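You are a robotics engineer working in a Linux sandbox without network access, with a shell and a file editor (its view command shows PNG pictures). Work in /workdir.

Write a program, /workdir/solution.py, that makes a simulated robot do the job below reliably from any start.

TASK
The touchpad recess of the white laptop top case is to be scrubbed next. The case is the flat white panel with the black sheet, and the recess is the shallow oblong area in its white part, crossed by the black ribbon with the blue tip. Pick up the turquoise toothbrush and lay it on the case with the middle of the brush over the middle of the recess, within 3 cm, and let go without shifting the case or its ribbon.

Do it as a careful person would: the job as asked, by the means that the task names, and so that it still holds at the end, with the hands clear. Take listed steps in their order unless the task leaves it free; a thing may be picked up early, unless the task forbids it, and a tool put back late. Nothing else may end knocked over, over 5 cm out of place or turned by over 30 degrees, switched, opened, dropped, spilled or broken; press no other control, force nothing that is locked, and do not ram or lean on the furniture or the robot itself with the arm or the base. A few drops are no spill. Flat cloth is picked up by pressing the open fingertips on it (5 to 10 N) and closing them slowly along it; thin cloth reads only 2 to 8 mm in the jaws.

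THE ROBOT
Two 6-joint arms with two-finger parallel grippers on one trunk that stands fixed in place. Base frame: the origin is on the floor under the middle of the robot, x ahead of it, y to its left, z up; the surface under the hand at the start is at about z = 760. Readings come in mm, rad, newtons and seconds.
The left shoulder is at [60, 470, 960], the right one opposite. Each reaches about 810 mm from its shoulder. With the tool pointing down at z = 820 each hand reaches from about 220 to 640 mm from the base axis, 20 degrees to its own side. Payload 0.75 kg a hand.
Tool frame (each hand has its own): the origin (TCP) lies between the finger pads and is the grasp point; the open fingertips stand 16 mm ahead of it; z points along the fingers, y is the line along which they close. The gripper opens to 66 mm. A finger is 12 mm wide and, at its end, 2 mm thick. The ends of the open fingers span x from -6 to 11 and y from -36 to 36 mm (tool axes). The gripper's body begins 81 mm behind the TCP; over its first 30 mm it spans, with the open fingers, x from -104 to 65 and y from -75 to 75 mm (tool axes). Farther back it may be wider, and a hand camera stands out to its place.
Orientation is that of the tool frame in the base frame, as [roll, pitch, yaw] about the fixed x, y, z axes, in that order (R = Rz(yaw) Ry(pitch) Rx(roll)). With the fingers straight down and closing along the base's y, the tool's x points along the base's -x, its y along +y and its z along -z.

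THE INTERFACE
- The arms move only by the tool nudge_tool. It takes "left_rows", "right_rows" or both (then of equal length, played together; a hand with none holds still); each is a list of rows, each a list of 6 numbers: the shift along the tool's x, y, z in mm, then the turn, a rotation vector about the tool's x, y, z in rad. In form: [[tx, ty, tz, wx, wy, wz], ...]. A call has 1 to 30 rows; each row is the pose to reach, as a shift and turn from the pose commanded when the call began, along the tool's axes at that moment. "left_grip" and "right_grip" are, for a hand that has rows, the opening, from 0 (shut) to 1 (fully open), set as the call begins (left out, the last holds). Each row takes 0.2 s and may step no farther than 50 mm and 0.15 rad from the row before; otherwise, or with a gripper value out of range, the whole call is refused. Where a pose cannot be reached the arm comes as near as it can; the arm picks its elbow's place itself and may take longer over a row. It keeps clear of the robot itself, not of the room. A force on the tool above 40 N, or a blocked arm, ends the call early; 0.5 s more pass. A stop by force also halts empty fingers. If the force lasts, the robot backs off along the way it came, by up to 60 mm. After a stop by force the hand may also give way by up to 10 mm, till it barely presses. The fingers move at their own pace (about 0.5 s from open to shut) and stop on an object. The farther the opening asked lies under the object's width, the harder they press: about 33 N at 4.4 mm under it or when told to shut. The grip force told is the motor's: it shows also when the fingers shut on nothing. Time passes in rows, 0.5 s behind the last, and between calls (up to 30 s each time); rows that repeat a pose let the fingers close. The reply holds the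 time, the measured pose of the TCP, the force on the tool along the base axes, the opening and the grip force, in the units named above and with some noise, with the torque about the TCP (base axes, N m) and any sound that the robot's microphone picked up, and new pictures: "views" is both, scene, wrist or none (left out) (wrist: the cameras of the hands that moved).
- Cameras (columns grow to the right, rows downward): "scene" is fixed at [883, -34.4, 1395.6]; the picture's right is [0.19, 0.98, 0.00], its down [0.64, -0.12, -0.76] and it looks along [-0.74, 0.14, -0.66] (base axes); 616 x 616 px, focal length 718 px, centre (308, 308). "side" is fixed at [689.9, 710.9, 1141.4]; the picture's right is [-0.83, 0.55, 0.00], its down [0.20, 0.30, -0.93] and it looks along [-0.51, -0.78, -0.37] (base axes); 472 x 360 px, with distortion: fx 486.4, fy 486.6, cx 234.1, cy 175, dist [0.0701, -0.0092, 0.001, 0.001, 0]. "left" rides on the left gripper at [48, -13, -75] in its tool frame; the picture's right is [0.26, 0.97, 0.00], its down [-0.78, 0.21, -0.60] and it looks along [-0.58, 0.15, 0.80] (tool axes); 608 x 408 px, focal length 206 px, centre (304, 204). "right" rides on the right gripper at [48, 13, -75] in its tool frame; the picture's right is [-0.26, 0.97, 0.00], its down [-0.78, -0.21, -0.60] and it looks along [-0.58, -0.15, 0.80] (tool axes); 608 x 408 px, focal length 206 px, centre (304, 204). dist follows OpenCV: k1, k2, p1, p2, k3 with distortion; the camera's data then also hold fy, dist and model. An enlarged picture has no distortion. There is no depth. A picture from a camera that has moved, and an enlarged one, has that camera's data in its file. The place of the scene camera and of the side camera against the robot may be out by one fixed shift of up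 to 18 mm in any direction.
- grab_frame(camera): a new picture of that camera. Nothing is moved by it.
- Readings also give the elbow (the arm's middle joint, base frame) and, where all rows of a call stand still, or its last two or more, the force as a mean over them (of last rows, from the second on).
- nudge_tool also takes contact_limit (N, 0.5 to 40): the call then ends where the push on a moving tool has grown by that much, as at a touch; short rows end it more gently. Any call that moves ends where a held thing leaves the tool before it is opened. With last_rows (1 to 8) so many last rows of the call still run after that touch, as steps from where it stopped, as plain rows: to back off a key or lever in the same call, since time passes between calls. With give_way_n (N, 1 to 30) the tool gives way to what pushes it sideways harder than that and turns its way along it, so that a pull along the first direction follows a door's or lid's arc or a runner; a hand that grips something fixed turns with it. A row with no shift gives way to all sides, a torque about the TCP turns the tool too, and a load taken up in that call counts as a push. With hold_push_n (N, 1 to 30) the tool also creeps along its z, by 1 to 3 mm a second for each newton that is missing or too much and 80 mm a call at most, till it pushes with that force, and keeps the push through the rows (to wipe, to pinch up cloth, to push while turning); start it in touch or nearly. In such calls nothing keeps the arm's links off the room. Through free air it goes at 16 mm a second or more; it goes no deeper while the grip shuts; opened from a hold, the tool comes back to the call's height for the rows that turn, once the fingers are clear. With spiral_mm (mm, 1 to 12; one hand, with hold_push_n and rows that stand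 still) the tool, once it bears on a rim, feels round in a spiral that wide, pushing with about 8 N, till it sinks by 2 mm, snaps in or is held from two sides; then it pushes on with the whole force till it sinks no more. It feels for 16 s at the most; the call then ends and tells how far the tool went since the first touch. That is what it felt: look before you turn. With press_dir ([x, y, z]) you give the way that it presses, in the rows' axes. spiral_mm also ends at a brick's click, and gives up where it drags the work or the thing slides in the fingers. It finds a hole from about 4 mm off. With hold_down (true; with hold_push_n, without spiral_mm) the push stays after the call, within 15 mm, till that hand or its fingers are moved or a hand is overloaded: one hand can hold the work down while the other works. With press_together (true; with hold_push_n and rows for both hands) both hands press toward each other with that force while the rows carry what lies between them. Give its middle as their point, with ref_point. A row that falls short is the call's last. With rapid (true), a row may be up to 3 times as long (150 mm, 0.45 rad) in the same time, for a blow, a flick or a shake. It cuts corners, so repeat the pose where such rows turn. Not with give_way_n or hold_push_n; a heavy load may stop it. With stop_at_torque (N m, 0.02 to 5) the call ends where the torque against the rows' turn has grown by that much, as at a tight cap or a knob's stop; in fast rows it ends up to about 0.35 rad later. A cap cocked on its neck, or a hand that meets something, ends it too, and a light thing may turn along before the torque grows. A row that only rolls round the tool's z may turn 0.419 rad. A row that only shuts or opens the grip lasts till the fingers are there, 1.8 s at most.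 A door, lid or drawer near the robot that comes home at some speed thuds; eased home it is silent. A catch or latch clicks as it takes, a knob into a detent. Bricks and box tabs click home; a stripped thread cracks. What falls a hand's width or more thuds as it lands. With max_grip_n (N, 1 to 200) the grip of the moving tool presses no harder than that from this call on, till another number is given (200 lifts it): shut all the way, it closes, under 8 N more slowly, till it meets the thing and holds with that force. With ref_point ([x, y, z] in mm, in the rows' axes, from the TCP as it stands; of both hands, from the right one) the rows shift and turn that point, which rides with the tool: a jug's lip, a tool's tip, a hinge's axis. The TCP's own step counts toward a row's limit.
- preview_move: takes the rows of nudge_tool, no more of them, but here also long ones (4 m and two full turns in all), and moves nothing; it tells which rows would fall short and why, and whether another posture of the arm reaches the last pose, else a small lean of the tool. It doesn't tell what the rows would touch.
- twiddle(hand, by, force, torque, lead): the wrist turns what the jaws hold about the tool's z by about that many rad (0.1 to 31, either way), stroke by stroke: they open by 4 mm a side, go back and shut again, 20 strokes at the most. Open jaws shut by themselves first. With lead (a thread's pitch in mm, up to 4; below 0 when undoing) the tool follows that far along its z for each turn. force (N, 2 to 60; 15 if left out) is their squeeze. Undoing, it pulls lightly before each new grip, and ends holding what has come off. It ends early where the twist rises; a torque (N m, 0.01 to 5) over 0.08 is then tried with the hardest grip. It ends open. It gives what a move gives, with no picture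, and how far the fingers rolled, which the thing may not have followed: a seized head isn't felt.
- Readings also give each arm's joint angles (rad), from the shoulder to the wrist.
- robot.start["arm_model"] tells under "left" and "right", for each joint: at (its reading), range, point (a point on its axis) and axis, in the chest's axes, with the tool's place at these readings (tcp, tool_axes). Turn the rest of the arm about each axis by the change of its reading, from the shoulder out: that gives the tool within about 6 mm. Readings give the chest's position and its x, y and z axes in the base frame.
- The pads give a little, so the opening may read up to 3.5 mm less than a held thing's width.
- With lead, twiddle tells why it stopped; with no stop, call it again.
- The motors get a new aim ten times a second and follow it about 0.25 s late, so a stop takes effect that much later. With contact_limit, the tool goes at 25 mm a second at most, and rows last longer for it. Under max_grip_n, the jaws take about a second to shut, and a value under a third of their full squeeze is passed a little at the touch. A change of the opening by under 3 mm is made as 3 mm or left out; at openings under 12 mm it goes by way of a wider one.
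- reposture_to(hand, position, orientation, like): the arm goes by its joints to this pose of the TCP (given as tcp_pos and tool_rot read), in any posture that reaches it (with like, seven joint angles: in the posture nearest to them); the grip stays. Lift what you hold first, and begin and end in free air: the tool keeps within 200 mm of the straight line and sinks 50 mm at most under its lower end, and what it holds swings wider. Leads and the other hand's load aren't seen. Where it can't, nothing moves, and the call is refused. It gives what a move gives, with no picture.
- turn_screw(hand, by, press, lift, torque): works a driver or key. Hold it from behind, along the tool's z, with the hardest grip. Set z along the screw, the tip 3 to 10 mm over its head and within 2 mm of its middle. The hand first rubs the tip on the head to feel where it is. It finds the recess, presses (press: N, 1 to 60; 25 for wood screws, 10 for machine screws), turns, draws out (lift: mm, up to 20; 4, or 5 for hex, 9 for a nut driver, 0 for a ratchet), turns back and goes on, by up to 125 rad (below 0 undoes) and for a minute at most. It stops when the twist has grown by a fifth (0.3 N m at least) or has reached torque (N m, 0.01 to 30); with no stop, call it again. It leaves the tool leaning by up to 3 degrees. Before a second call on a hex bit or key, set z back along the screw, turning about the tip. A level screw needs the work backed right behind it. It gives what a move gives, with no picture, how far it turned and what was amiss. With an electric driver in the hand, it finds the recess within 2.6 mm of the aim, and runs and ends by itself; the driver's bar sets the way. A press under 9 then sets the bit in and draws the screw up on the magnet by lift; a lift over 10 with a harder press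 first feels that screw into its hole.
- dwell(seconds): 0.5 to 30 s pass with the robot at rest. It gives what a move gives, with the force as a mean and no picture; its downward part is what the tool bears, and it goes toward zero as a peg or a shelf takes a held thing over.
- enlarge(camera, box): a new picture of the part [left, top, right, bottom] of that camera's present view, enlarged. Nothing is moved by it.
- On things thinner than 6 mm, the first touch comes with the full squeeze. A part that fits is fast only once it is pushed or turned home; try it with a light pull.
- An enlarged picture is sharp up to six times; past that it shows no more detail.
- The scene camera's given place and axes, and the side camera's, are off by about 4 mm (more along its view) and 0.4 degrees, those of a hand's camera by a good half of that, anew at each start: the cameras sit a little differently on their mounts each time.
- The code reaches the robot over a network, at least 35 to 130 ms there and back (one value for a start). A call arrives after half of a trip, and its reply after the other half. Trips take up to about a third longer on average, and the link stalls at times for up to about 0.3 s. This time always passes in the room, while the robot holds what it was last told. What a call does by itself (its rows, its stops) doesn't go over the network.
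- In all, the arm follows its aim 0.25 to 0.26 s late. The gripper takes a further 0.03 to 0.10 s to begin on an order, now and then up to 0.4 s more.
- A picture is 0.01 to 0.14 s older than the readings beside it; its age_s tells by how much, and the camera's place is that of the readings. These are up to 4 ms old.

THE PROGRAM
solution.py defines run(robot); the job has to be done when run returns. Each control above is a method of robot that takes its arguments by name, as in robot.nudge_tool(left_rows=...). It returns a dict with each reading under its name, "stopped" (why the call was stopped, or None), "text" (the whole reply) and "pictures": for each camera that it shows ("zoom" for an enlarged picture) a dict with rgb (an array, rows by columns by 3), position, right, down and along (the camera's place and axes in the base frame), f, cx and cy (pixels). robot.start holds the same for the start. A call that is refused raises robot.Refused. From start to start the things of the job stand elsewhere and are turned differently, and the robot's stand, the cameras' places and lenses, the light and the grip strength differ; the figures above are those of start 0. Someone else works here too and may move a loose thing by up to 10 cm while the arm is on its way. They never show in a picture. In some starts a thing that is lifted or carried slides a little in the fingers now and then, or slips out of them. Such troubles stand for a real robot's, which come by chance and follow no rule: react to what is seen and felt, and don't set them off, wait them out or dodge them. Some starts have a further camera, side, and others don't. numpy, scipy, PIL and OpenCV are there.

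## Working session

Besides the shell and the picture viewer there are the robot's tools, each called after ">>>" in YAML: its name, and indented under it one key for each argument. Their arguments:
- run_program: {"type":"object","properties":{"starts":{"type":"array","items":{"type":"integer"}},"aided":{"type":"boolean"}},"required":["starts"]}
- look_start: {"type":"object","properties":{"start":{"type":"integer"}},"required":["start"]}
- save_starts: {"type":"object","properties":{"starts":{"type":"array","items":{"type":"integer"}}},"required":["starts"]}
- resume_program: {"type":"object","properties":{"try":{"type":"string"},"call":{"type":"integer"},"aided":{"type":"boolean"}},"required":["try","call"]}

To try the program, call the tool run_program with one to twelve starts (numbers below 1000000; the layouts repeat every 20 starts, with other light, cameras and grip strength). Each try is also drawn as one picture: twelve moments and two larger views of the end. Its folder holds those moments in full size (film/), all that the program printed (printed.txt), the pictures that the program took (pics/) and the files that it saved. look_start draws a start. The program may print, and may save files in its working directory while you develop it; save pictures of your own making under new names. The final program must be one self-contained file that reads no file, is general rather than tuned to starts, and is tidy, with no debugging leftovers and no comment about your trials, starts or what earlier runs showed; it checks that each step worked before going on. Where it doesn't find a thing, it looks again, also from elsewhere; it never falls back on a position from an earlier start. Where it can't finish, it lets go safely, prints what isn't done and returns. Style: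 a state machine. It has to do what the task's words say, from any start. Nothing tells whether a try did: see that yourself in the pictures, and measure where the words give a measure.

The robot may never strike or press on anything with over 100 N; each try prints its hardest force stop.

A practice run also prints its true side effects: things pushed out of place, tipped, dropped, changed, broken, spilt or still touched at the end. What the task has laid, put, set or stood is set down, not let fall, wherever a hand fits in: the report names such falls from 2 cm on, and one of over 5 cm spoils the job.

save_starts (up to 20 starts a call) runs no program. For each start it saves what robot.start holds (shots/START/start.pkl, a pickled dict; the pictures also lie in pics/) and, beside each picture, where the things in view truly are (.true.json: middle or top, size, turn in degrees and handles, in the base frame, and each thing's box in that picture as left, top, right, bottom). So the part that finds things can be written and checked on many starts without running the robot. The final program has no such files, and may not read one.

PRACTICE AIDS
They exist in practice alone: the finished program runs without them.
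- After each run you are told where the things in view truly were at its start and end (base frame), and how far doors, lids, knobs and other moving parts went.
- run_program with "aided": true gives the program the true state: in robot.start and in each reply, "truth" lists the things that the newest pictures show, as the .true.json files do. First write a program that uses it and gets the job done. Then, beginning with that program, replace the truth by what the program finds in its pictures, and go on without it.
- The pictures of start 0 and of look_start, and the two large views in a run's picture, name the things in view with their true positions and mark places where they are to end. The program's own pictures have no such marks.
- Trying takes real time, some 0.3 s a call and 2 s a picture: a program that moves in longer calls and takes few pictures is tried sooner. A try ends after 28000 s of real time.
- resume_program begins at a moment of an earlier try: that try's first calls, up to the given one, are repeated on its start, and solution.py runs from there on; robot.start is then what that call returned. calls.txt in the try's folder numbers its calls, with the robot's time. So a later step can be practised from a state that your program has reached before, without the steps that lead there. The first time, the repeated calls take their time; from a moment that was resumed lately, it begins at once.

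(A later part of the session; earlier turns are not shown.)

View /workdir/runs/032_start305/film.png

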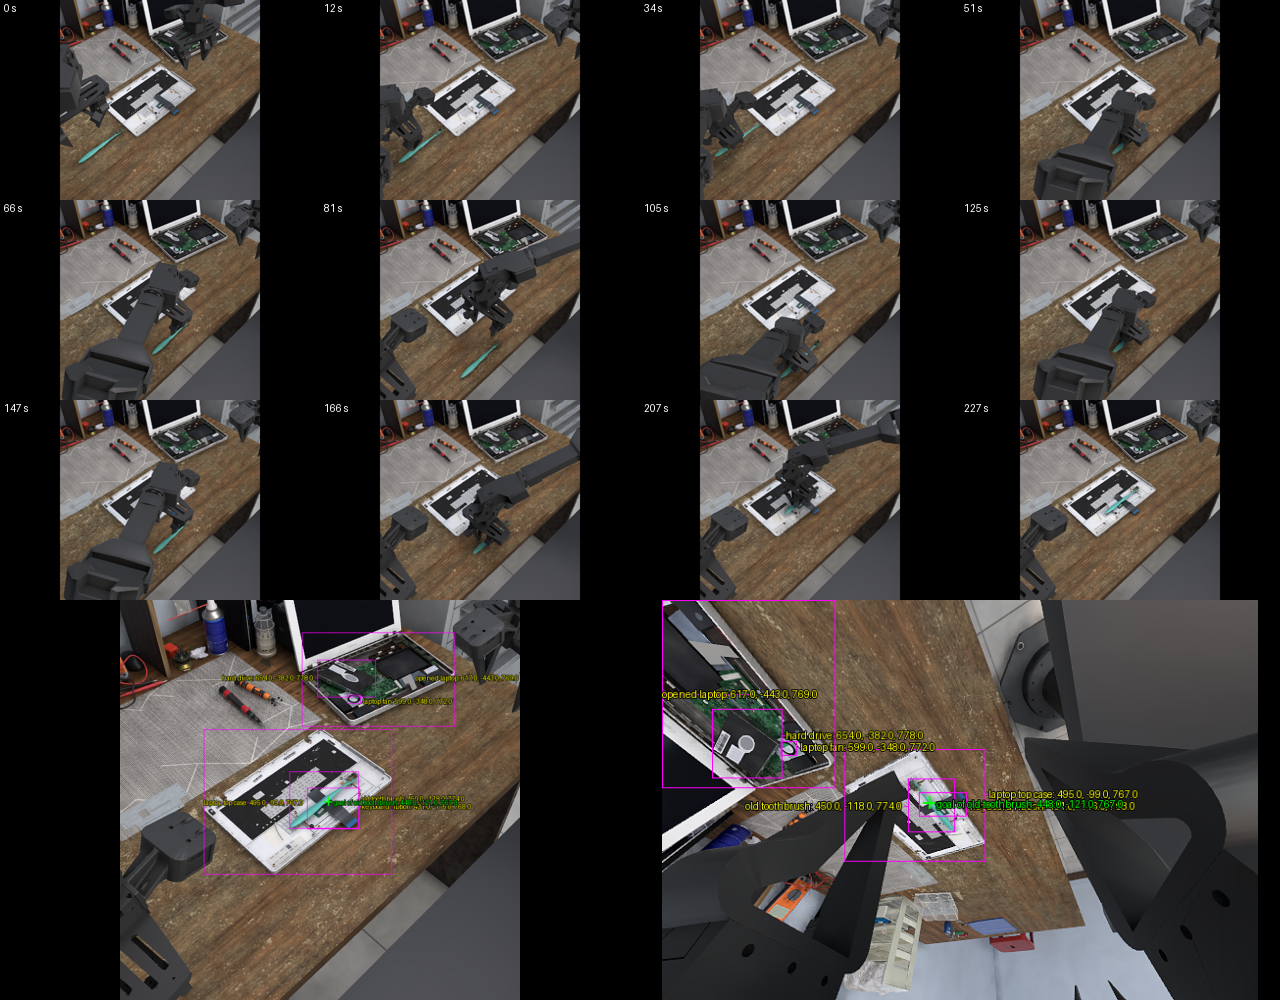

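>>> run_program:
  starts: [310,311,312,313,314,315,316,317,318,319]

```text
start 310: the program ran to its end; ended at 135 s after 127 calls; force stops 0; side effects: none; picture: runs/033_start310/film.png
truly, at the start (base frame, mm): old toothbrush middle [388.0, 264.0, 768.0], turned -90.0 degrees; touchpad recess top [398.0, -121.0, 767.0], turned -90.0 degrees; keyboard ribbon middle [381.0, -116.0, 769.0], its own corners [[330.0, -104.0, 766.0], [330.0, -128.0, 766.0], [433.0, -128.0, 768.0], [433.0, -104.0, 768.0]], 100% lying open; laptop top case middle [446.0, -99.0, 767.0], turned -90.0 degrees; laptop fan middle [549.0, -348.0, 772.0], turned to -0.0 degrees (shut 0.0, open 360.0); screw tray middle [663.0, 310.0, 776.0], turned -109.0 degrees; touchpad bracket middle [598.0, 102.0, 762.0], turned -94.0 degrees; red precision screwdriver middle [691.0, -171.0, 769.0], turned 86.0 degrees; hard drive middle [604.0, -382.0, 778.0], turned -78.0 degrees; vibration motor middle [686.0, 264.0, 767.0], turned -177.0 degrees; yellow warning plate middle [700.0, 293.0, 765.0], turned -132.0 degrees; woven work mat middle [723.0, -50.0, 761.0], turned -92.0 degrees; coin cell middle [691.0, 373.0, 766.0], turned -90.0 degrees; orange precision screwdriver middle [709.0, -226.0, 768.0], turned 99.0 degrees; buzzer disc middle [704.0, 266.0, 765.0], turned -91.0 degrees; opened laptop middle [567.0, -443.0, 769.0], turned -100.0 degrees
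truly, at the end (base frame, mm): old toothbrush middle [399.0, -123.0, 774.0], turned -89.0 degrees; touchpad recess top [398.0, -121.0, 767.0], turned -90.0 degrees; keyboard ribbon middle [381.0, -116.0, 768.0], its own corners [[330.0, -104.0, 768.0], [330.0, -128.0, 768.0], [433.0, -128.0, 768.0], [433.0, -104.0, 768.0]], 100% lying open; laptop top case middle [446.0, -98.0, 767.0], turned -90.0 degrees; laptop fan middle [549.0, -348.0, 772.0], turned to -0.0 degrees (shut 0.0, open 360.0); opened laptop middle [567.0, -443.0, 769.0], turned -100.0 degrees; hard drive middle [604.0, -382.0, 778.0], turned -78.0 degrees; touchpad bracket middle [598.0, 102.0, 762.0], turned -94.0 degrees
truly, parts that move: laptop fan turns from 0 (shut) to 360 (open) degrees: -0 at the start, -0 to -0 on the way, -0 at the end; top tower drawer slides from 0 (shut) to 95 (open) mm: 0 at the start, 0 to 0 on the way, 0 at the end
The brush's middle lies 4 mm from the middle of the recess.
The brush's middle lies 4 mm from the middle of the recess.
Done: the toothbrush lies over the touchpad recess, and the hands are clear.

start 311: the program ran to its end; ended at 212 s after 214 calls; force stops 0; side effects: none; picture: runs/033_start311/film.png
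truly, at the start (base frame, mm): old toothbrush middle [364.0, 227.0, 768.0], turned -90.0 degrees; touchpad recess top [398.0, -121.0, 767.0], turned -90.0 degrees; keyboard ribbon middle [381.0, -116.0, 769.0], its own corners [[330.0, -104.0, 766.0], [330.0, -128.0, 766.0], [433.0, -128.0, 768.0], [433.0, -104.0, 768.0]], 100% lying open; laptop top case middle [446.0, -99.0, 767.0], turned -90.0 degrees; touchpad bracket middle [598.0, 102.0, 762.0], turned -94.0 degrees; screw tray middle [663.0, 310.0, 776.0], turned -109.0 degrees; buzzer disc middle [704.0, 266.0, 765.0], turned -91.0 degrees; yellow warning plate middle [700.0, 293.0, 765.0], turned -132.0 degrees; coin cell middle [691.0, 373.0, 766.0], turned -90.0 degrees; memory module middle [790.0, 270.0, 868.0], turned -93.0 degrees; hard drive middle [604.0, -382.0, 778.0], turned -78.0 degrees; top tower drawer middle [815.0, 265.0, 967.0], slid to 0.0 (shut 0.0, open 95.0)
truly, at the end (base frame, mm): old toothbrush middle [401.0, -119.0, 774.0], turned -91.0 degrees; touchpad recess top [398.0, -121.0, 767.0], turned -90.0 degrees; keyboard ribbon middle [382.0, -116.0, 768.0], its own corners [[330.0, -103.0, 768.0], [330.0, -127.0, 768.0], [433.0, -128.0, 768.0], [433.0, -104.0, 768.0]], 100% lying open; laptop top case middle [446.0, -98.0, 767.0], turned -90.0 degrees; laptop fan middle [549.0, -348.0, 772.0], turned to -0.0 degrees (shut 0.0, open 360.0); opened laptop middle [567.0, -443.0, 769.0], turned -100.0 degrees; hard drive middle [604.0, -382.0, 778.0], turned -78.0 degrees; screw tray middle [663.0, 310.0, 776.0], turned -109.0 degrees; touchpad bracket middle [598.0, 102.0, 762.0], turned -94.0 degrees
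truly, parts that move: top tower drawer slides from 0 (shut) to 95 (open) mm: 0 at the start, 0 to 0 on the way, 0 at the end; laptop lid turns from 0 (shut) to 130 (open) degrees: 108.5 at the start, 108.5 to 108.5 on the way, 108.5 at the end; laptop fan turns from 0 (shut) to 360 (open) degrees: -0 at the start, -0 to -0 on the way, -0 at the end; third tower drawer slides from 0 (shut) to 95 (open) mm: 0 at the start, 0 to 0 on the way, 0 at the end
Trying again: the toothbrush is no longer under the hand.
The right hand was stopped: stopped in row 7 (right hand): the held thing left the tool; the commanded pose is now the measured one
Trying again: the toothbrush slipped out of the fingers.
The right hand was stopped: stopped in row 7 (right hand): the held thing left the tool; the commanded pose is now the measured one
Trying again: the toothbrush slipped out of the fingers.
The brush's middle lies 3 mm from the middle of the recess.
The brush's middle lies 4 mm from the middle of the recess.
Done: the toothbrush lies over the touchpad recess, and the hands are clear.

start 312: the program ran to its end; ended at 156 s after 139 calls; force stops 0; side effects: none; picture: runs/033_start312/film.png
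truly, at the start (base frame, mm): old toothbrush middle [340.0, 265.0, 768.0], turned -90.0 degrees; touchpad recess top [398.0, -121.0, 767.0], turned -90.0 degrees; keyboard ribbon middle [381.0, -116.0, 769.0], its own corners [[330.0, -104.0, 766.0], [330.0, -128.0, 766.0], [433.0, -128.0, 768.0], [433.0, -104.0, 768.0]], 100% lying open; laptop top case middle [446.0, -99.0, 767.0], turned -90.0 degrees; screw tray middle [663.0, 310.0, 776.0], turned -109.0 degrees; coin cell middle [691.0, 373.0, 766.0], turned -90.0 degrees; buzzer disc middle [704.0, 266.0, 765.0], turned -91.0 degrees; touchpad bracket middle [598.0, 102.0, 762.0], turned -94.0 degrees; microfibre cloth middle [568.0, 618.0, 763.0], its own corners [[479.0, 700.0, 763.0], [486.0, 534.0, 763.0], [652.0, 538.0, 763.0], [646.0, 704.0, 763.0]], 100% lying open; memory module middle [790.0, 270.0, 868.0], turned -93.0 degrees; top tower drawer middle [815.0, 265.0, 967.0], slid to 0.0 (shut 0.0, open 95.0); cartridge fuse middle [681.0, 548.0, 763.0], turned -101.0 degrees; memory module middle [815.0, 270.0, 915.0], turned -85.0 degrees; fourth tower drawer middle [815.0, 263.0, 920.0], slid to 0.0 (shut 0.0, open 95.0); 9 V battery middle [730.0, 500.0, 784.0], turned -82.0 degrees; antistatic wrap middle [822.0, 231.0, 993.0], its own corners [[770.0, 320.0, 1005.0], [733.0, 187.0, 961.0], [872.0, 169.0, 933.0], [908.0, 293.0, 995.0]], 70% lying open
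truly, at the end (base frame, mm): old toothbrush middle [398.0, -118.0, 774.0], turned -90.0 degrees; touchpad recess top [398.0, -121.0, 767.0], turned -90.0 degrees; keyboard ribbon middle [381.0, -116.0, 768.0], its own corners [[330.0, -104.0, 768.0], [330.0, -128.0, 768.0], [433.0, -128.0, 768.0], [433.0, -104.0, 768.0]], 100% lying open; laptop top case middle [446.0, -99.0, 767.0], turned -90.0 degrees; laptop fan middle [549.0, -348.0, 772.0], turned to -0.0 degrees (shut 0.0, open 360.0); opened laptop middle [567.0, -443.0, 769.0], turned -100.0 degrees; hard drive middle [604.0, -382.0, 778.0], turned -78.0 degrees; touchpad bracket middle [598.0, 102.0, 762.0], turned -94.0 degrees
truly, parts that move: top tower drawer slides from 0 (shut) to 95 (open) mm: 0 at the start, 0 to 0 on the way, 0 at the end; fourth tower drawer slides from 0 (shut) to 95 (open) mm: 0 at the start, 0 to 0 on the way, 0 at the end; laptop fan turns from 0 (shut) to 360 (open) degrees: -0 at the start, -0 to -0 on the way, -0 at the end; laptop lid turns from 0 (shut) to 130 (open) degrees: 108.5 at the start, 108.5 to 108.5 on the way, 108.5 at the end
Trying again: the toothbrush is no longer under the hand.
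The brush's middle lies 1 mm from the middle of the recess.
The brush's middle lies 1 mm from the middle of the recess.
Done: the toothbrush lies over the touchpad recess, and the hands are clear.

start 313: the program ran to its end; ended at 141 s after 129 calls; force stops 0; side effects: none; picture: runs/033_start313/film.png
truly, at the start (base frame, mm): old toothbrush middle [288.0, 94.0, 768.0], turned -90.0 degrees; touchpad recess top [398.0, -121.0, 767.0], turned -90.0 degrees; keyboard ribbon middle [381.0, -116.0, 769.0], its own corners [[330.0, -104.0, 766.0], [330.0, -128.0, 766.0], [433.0, -128.0, 768.0], [433.0, -104.0, 768.0]], 100% lying open; laptop top case middle [446.0, -99.0, 767.0], turned -90.0 degrees; touchpad bracket middle [598.0, 102.0, 762.0], turned -94.0 degrees; laptop fan middle [549.0, -348.0, 772.0], turned to -0.0 degrees (shut 0.0, open 360.0); hard drive middle [604.0, -382.0, 778.0], turned -78.0 degrees; opened laptop middle [567.0, -443.0, 769.0], turned -100.0 degrees; red precision screwdriver middle [691.0, -171.0, 769.0], turned 86.0 degrees; screw tray middle [663.0, 310.0, 776.0], turned -109.0 degrees; orange precision screwdriver middle [709.0, -226.0, 768.0], turned 99.0 degrees; woven work mat middle [723.0, -50.0, 761.0], turned -92.0 degrees; memory module middle [790.0, 270.0, 868.0], turned -93.0 degrees; laptop lid middle [689.0, -465.0, 866.0], turned to 108.5 degrees (shut 0.0, open 130.0); pink pry tool middle [769.0, 245.0, 774.0], turned -90.0 degrees; coin cell middle [691.0, 373.0, 766.0], turned -90.0 degrees
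truly, at the end (base frame, mm): old toothbrush middle [402.0, -118.0, 774.0], turned -90.0 degrees; touchpad recess top [398.0, -121.0, 767.0], turned -90.0 degrees; keyboard ribbon middle [382.0, -116.0, 768.0], its own corners [[330.0, -104.0, 768.0], [330.0, -128.0, 768.0], [433.0, -128.0, 768.0], [433.0, -104.0, 768.0]], 100% lying open; laptop top case middle [446.0, -99.0, 767.0], turned -90.0 degrees; laptop fan middle [549.0, -348.0, 772.0], turned to -0.0 degrees (shut 0.0, open 360.0); opened laptop middle [567.0, -443.0, 769.0], turned -100.0 degrees; hard drive middle [604.0, -382.0, 778.0], turned -78.0 degrees
truly, parts that move: laptop fan turns from 0 (shut) to 360 (open) degrees: -0 at the start, -0 to -0 on the way, -0 at the end; laptop lid turns from 0 (shut) to 130 (open) degrees: 108.5 at the start, 108.5 to 108.5 on the way, 108.5 at the end; top tower drawer slides from 0 (shut) to 95 (open) mm: 0 at the start, 0 to 0 on the way, 0 at the end; fourth tower drawer slides from 0 (shut) to 95 (open) mm: 0 at the start, 0 to 0 on the way, 0 at the end
The brush's middle lies 5 mm from the middle of the recess.
The brush's middle lies 4 mm from the middle of the recess.
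Done: the toothbrush lies over the touchpad recess, and the hands are clear.

start 314: the program ran to its end; ended at 150 s after 135 calls; force stops 0; side effects: none; picture: runs/033_start314/film.png
truly, at the start (base frame, mm): old toothbrush middle [308.0, 159.0, 768.0], turned -90.0 degrees; touchpad recess top [398.0, -171.0, 767.0], turned -90.0 degrees; keyboard ribbon middle [381.0, -166.0, 769.0], its own corners [[330.0, -154.0, 766.0], [330.0, -178.0, 766.0], [433.0, -178.0, 768.0], [433.0, -154.0, 768.0]], 100% lying open; laptop top case middle [446.0, -149.0, 767.0], turned -90.0 degrees; touchpad bracket middle [598.0, 52.0, 762.0], turned -94.0 degrees
truly, at the end (base frame, mm): old toothbrush middle [401.0, -171.0, 774.0], turned -88.0 degrees; touchpad recess top [398.0, -171.0, 767.0], turned -90.0 degrees; keyboard ribbon middle [381.0, -166.0, 768.0], its own corners [[330.0, -154.0, 768.0], [330.0, -178.0, 768.0], [432.0, -178.0, 768.0], [432.0, -154.0, 768.0]], 100% lying open; laptop top case middle [445.0, -149.0, 767.0], turned -90.0 degrees; laptop fan middle [549.0, -398.0, 772.0], turned to -0.0 degrees (shut 0.0, open 360.0); opened laptop middle [567.0, -493.0, 769.0], turned -100.0 degrees; hard drive middle [604.0, -432.0, 778.0], turned -78.0 degrees
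truly, parts that move: laptop fan turns from 0 (shut) to 360 (open) degrees: -0 at the start, -0 to -0 on the way, -0 at the end; third tower drawer slides from 0 (shut) to 95 (open) mm: 0 at the start, 0 to 0 on the way, 0 at the end; second tower drawer slides from 0 (shut) to 95 (open) mm: 56 at the start, 56 to 56 on the way, 56 at the end; fourth tower drawer slides from 0 (shut) to 95 (open) mm: 0 at the start, 0 to 0 on the way, 0 at the end; bottom tower drawer slides from 0 (shut) to 95 (open) mm: 0 at the start, 0 to 0 on the way, 0 at the end; top tower drawer slides from 0 (shut) to 95 (open) mm: 0 at the start, 0 to 0 on the way, 0 at the end
Trying again: the toothbrush is not where it was.
The brush's middle lies 2 mm from the middle of the recess.
The brush's middle lies 2 mm from the middle of the recess.
Done: the toothbrush lies over the touchpad recess, and the hands are clear.

start 315: the program ran to its end; ended at 169 s after 168 calls; force stops 0; side effects: none; picture: runs/033_start315/film.png
truly, at the start (base frame, mm): old toothbrush middle [404.0, 302.0, 768.0], turned -90.0 degrees; touchpad recess top [448.0, -71.0, 767.0], turned -90.0 degrees; keyboard ribbon middle [431.0, -66.0, 769.0], its own corners [[380.0, -54.0, 766.0], [380.0, -78.0, 766.0], [483.0, -78.0, 768.0], [483.0, -54.0, 768.0]], 100% lying open; laptop top case middle [496.0, -49.0, 767.0], turned -90.0 degrees; touchpad bracket middle [648.0, 152.0, 762.0], turned -94.0 degrees; screw tray middle [713.0, 360.0, 776.0], turned -109.0 degrees
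truly, at the end (base frame, mm): old toothbrush middle [451.0, -69.0, 774.0], turned -89.0 degrees; touchpad recess top [448.0, -71.0, 767.0], turned -90.0 degrees; keyboard ribbon middle [432.0, -66.0, 768.0], its own corners [[380.0, -54.0, 768.0], [380.0, -78.0, 768.0], [483.0, -77.0, 768.0], [483.0, -53.0, 768.0]], 100% lying open; laptop fan middle [599.0, -298.0, 772.0], turned to -0.0 degrees (shut 0.0, open 360.0); laptop top case middle [496.0, -48.0, 767.0], turned -90.0 degrees; opened laptop middle [617.0, -393.0, 769.0], turned -100.0 degrees; hard drive middle [654.0, -332.0, 778.0], turned -78.0 degrees
truly, parts that move: laptop fan turns from 0 (shut) to 360 (open) degrees: -0 at the start, -0 to -0 on the way, -0 at the end
The left hand was stopped: stopped in row 14 (left hand): the held thing left the tool; the commanded pose is now the measured one
Trying again: the toothbrush slipped out of the fingers.
The brush's middle lies 4 mm from the middle of the recess.
The brush's middle lies 3 mm from the middle of the recess.
Done: the toothbrush lies over the touchpad recess, and the hands are clear.

start 316: the program ran to its end; ended at 141 s after 124 calls; force stops 0; side effects: none; picture: runs/033_start316/film.png
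truly, at the start (base frame, mm): old toothbrush middle [289.0, 158.0, 768.0], turned -90.0 degrees; touchpad recess top [398.0, -121.0, 767.0], turned -90.0 degrees; keyboard ribbon middle [381.0, -116.0, 769.0], its own corners [[330.0, -104.0, 766.0], [330.0, -128.0, 766.0], [433.0, -128.0, 768.0], [433.0, -104.0, 768.0]], 100% lying open; laptop top case middle [446.0, -99.0, 767.0], turned -90.0 degrees; touchpad bracket middle [598.0, 102.0, 762.0], turned -94.0 degrees; laptop fan middle [549.0, -348.0, 772.0], turned to -0.0 degrees (shut 0.0, open 360.0); screw tray middle [663.0, 310.0, 776.0], turned -109.0 degrees; hard drive middle [604.0, -382.0, 778.0], turned -78.0 degrees; red precision screwdriver middle [691.0, -171.0, 769.0], turned 86.0 degrees; orange precision screwdriver middle [709.0, -226.0, 768.0], turned 99.0 degrees; opened laptop middle [567.0, -443.0, 769.0], turned -100.0 degrees; woven work mat middle [723.0, -50.0, 761.0], turned -92.0 degrees; coin cell middle [691.0, 373.0, 766.0], turned -90.0 degrees; memory module middle [790.0, 270.0, 868.0], turned -93.0 degrees; pink pry tool middle [769.0, 245.0, 774.0], turned -90.0 degrees; top tower drawer middle [815.0, 265.0, 967.0], slid to 0.0 (shut 0.0, open 95.0)
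truly, at the end (base frame, mm): old toothbrush middle [399.0, -121.0, 774.0], turned -89.0 degrees; touchpad recess top [398.0, -121.0, 767.0], turned -90.0 degrees; keyboard ribbon middle [381.0, -116.0, 768.0], its own corners [[330.0, -104.0, 768.0], [330.0, -128.0, 768.0], [433.0, -128.0, 768.0], [433.0, -104.0, 768.0]], 100% lying open; laptop top case middle [446.0, -99.0, 767.0], turned -90.0 degrees; laptop fan middle [549.0, -348.0, 772.0], turned to -0.0 degrees (shut 0.0, open 360.0); opened laptop middle [567.0, -443.0, 769.0], turned -100.0 degrees; hard drive middle [604.0, -382.0, 778.0], turned -78.0 degrees; touchpad bracket middle [598.0, 102.0, 762.0], turned -94.0 degrees
truly, parts that move: laptop fan turns from 0 (shut) to 360 (open) degrees: -0 at the start, -0 to -0 on the way, -0 at the end; top tower drawer slides from 0 (shut) to 95 (open) mm: 0 at the start, 0 to 0 on the way, 0 at the end; laptop lid turns from 0 (shut) to 130 (open) degrees: 108.5 at the start, 108.5 to 108.5 on the way, 108.5 at the end
The brush's middle lies 1 mm from the middle of the recess.
The brush's middle lies 0 mm from the middle of the recess.
Done: the toothbrush lies over the touchpad recess, and the hands are clear.

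start 317: the program ran to its end; ended at 138 s after 131 calls; force stops 0; side effects: none; picture: runs/033_start317/film.png
truly, at the start (base frame, mm): old toothbrush middle [329.0, 158.0, 768.0], turned -90.0 degrees; touchpad recess top [448.0, -171.0, 767.0], turned -90.0 degrees; keyboard ribbon middle [431.0, -166.0, 769.0], its own corners [[380.0, -154.0, 766.0], [380.0, -178.0, 766.0], [483.0, -178.0, 768.0], [483.0, -154.0, 768.0]], 100% lying open; laptop top case middle [496.0, -149.0, 767.0], turned -90.0 degrees; touchpad bracket middle [648.0, 52.0, 762.0], turned -94.0 degrees
truly, at the end (base frame, mm): old toothbrush middle [445.0, -171.0, 774.0], turned -90.0 degrees; touchpad recess top [448.0, -171.0, 767.0], turned -90.0 degrees; keyboard ribbon middle [431.0, -166.0, 768.0], its own corners [[380.0, -154.0, 769.0], [380.0, -178.0, 769.0], [483.0, -178.0, 768.0], [483.0, -154.0, 768.0]], 100% lying open; laptop top case middle [496.0, -148.0, 767.0], turned -90.0 degrees; laptop fan middle [599.0, -398.0, 772.0], turned to -0.0 degrees (shut 0.0, open 360.0); opened laptop middle [617.0, -493.0, 769.0], turned -100.0 degrees
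truly, parts that move: laptop fan turns from 0 (shut) to 360 (open) degrees: -0 at the start, -0 to -0 on the way, -0 at the end
The brush's middle lies 4 mm from the middle of the recess.
The brush's middle lies 4 mm from the middle of the recess.
Done: the toothbrush lies over the touchpad recess, and the hands are clear.

start 318: the program ran to its end; ended at 142 s after 137 calls; force stops 0; side effects: none; picture: runs/033_start318/film.png
truly, at the start (base frame, mm): old toothbrush middle [452.0, 175.0, 768.0], turned -90.0 degrees; touchpad recess top [398.0, -121.0, 767.0], turned -90.0 degrees; keyboard ribbon middle [381.0, -116.0, 769.0], its own corners [[330.0, -104.0, 766.0], [330.0, -128.0, 766.0], [433.0, -128.0, 768.0], [433.0, -104.0, 768.0]], 100% lying open; laptop top case middle [446.0, -99.0, 767.0], turned -90.0 degrees; laptop fan middle [549.0, -348.0, 772.0], turned to -0.0 degrees (shut 0.0, open 360.0); hard drive middle [604.0, -382.0, 778.0], turned -78.0 degrees; red precision screwdriver middle [691.0, -171.0, 769.0], turned 86.0 degrees; opened laptop middle [567.0, -443.0, 769.0], turned -100.0 degrees; touchpad bracket middle [598.0, 102.0, 762.0], turned -94.0 degrees; orange precision screwdriver middle [709.0, -226.0, 768.0], turned 99.0 degrees; woven work mat middle [723.0, -50.0, 761.0], turned -92.0 degrees; laptop lid middle [689.0, -465.0, 866.0], turned to 108.5 degrees (shut 0.0, open 130.0)
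truly, at the end (base frame, mm): old toothbrush middle [402.0, -120.0, 774.0], turned -89.0 degrees; touchpad recess top [398.0, -121.0, 767.0], turned -90.0 degrees; keyboard ribbon middle [382.0, -116.0, 768.0], its own corners [[330.0, -103.0, 768.0], [330.0, -127.0, 768.0], [433.0, -127.0, 768.0], [433.0, -103.0, 768.0]], 100% lying open; laptop top case middle [446.0, -98.0, 767.0], turned -90.0 degrees; laptop fan middle [549.0, -348.0, 772.0], turned to -0.0 degrees (shut 0.0, open 360.0); opened laptop middle [567.0, -443.0, 769.0], turned -100.0 degrees; hard drive middle [604.0, -382.0, 778.0], turned -78.0 degrees; screw tray middle [663.0, 310.0, 776.0], turned -109.0 degrees; touchpad bracket middle [598.0, 102.0, 762.0], turned -94.0 degrees
truly, parts that move: laptop fan turns from 0 (shut) to 360 (open) degrees: -0 at the start, -0 to -0 on the way, -0 at the end; laptop lid turns from 0 (shut) to 130 (open) degrees: 108.5 at the start, 108.5 to 108.5 on the way, 108.5 at the end; second tower drawer slides from 0 (shut) to 95 (open) mm: 56 at the start, 56 to 56 on the way, 56 at the end; third tower drawer slides from 0 (shut) to 95 (open) mm: 0 at the start, 0 to 0 on the way, 0 at the end; fourth tower drawer slides from 0 (shut) to 95 (open) mm: 0 at the start, 0 to 0 on the way, 0 at the end; bottom tower drawer slides from 0 (shut) to 95 (open) mm: 0 at the start, 0 to 0 on the way, 0 at the end; top tower drawer slides from 0 (shut) to 95 (open) mm: 0 at the start, 0 to 0 on the way, 0 at the end
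Trying again: the toothbrush is not where it was.
The brush's middle lies 4 mm from the middle of the recess.
The brush's middle lies 4 mm from the middle of the recess.
Done: the toothbrush lies over the touchpad recess, and the hands are clear.

start 319: the program ran to its end; ended at 130 s after 119 calls; force stops 0; side effects: none; picture: runs/033_start319/film.png
truly, at the start (base frame, mm): old toothbrush middle [473.0, 205.0, 768.0], turned -90.0 degrees; touchpad recess top [448.0, -171.0, 767.0], turned -90.0 degrees; keyboard ribbon middle [431.0, -166.0, 769.0], its own corners [[380.0, -154.0, 766.0], [380.0, -178.0, 766.0], [483.0, -178.0, 768.0], [483.0, -154.0, 768.0]], 100% lying open; laptop top case middle [496.0, -149.0, 767.0], turned -90.0 degrees; screw tray middle [713.0, 260.0, 776.0], turned -109.0 degrees; touchpad bracket middle [648.0, 52.0, 762.0], turned -94.0 degrees; memory module middle [840.0, 220.0, 868.0], turned -93.0 degrees
truly, at the end (base frame, mm): old toothbrush middle [449.0, -172.0, 774.0], turned -89.0 degrees; touchpad recess top [448.0, -171.0, 767.0], turned -90.0 degrees; keyboard ribbon middle [431.0, -166.0, 768.0], its own corners [[380.0, -154.0, 768.0], [380.0, -178.0, 768.0], [483.0, -178.0, 768.0], [483.0, -154.0, 768.0]], 100% lying open; laptop top case middle [496.0, -149.0, 767.0], turned -90.0 degrees; laptop fan middle [599.0, -398.0, 772.0], turned to -0.0 degrees (shut 0.0, open 360.0); opened laptop middle [617.0, -493.0, 769.0], turned -100.0 degrees; hard drive middle [654.0, -432.0, 778.0], turned -78.0 degrees
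truly, parts that move: laptop fan turns from 0 (shut) to 360 (open) degrees: -0 at the start, -0 to -0 on the way, -0 at the end; third tower drawer slides from 0 (shut) to 95 (open) mm: 0 at the start, 0 to 0 on the way, 0 at the end; fourth tower drawer slides from 0 (shut) to 95 (open) mm: 0 at the start, 0 to 0 on the way, 0 at the end; bottom tower drawer slides from 0 (shut) to 95 (open) mm: 0 at the start, 0 to 0 on the way, 0 at the end; second tower drawer slides from 0 (shut) to 95 (open) mm: 56 at the start, 56 to 56 on the way, 56 at the end; top tower drawer slides from 0 (shut) to 95 (open) mm: 0 at the start, 0 to 0 on the way, 0 at the end
The brush's middle lies 0 mm from the middle of the recess.
The brush's middle lies 1 mm from the middle of the recess.
Done: the toothbrush lies over the touchpad recess, and the hands are clear.
```

```bash
cd /workdir && cmp solution.py runs/033_start319/solution.py && cmp solution.py runs/032_start300/solution.py && echo same; grep -c 'slipped' runs/03[23]_*/printed.txt | grep -v ':0'; grep -l sagged runs/03[23]_*/printed.txt
```

```text
same
runs/032_start302/printed.txt:1
runs/032_start303/printed.txt:1
runs/033_start311/printed.txt:2
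runs/033_start315/printed.txt:1
runs/032_start306/printed.txt
```

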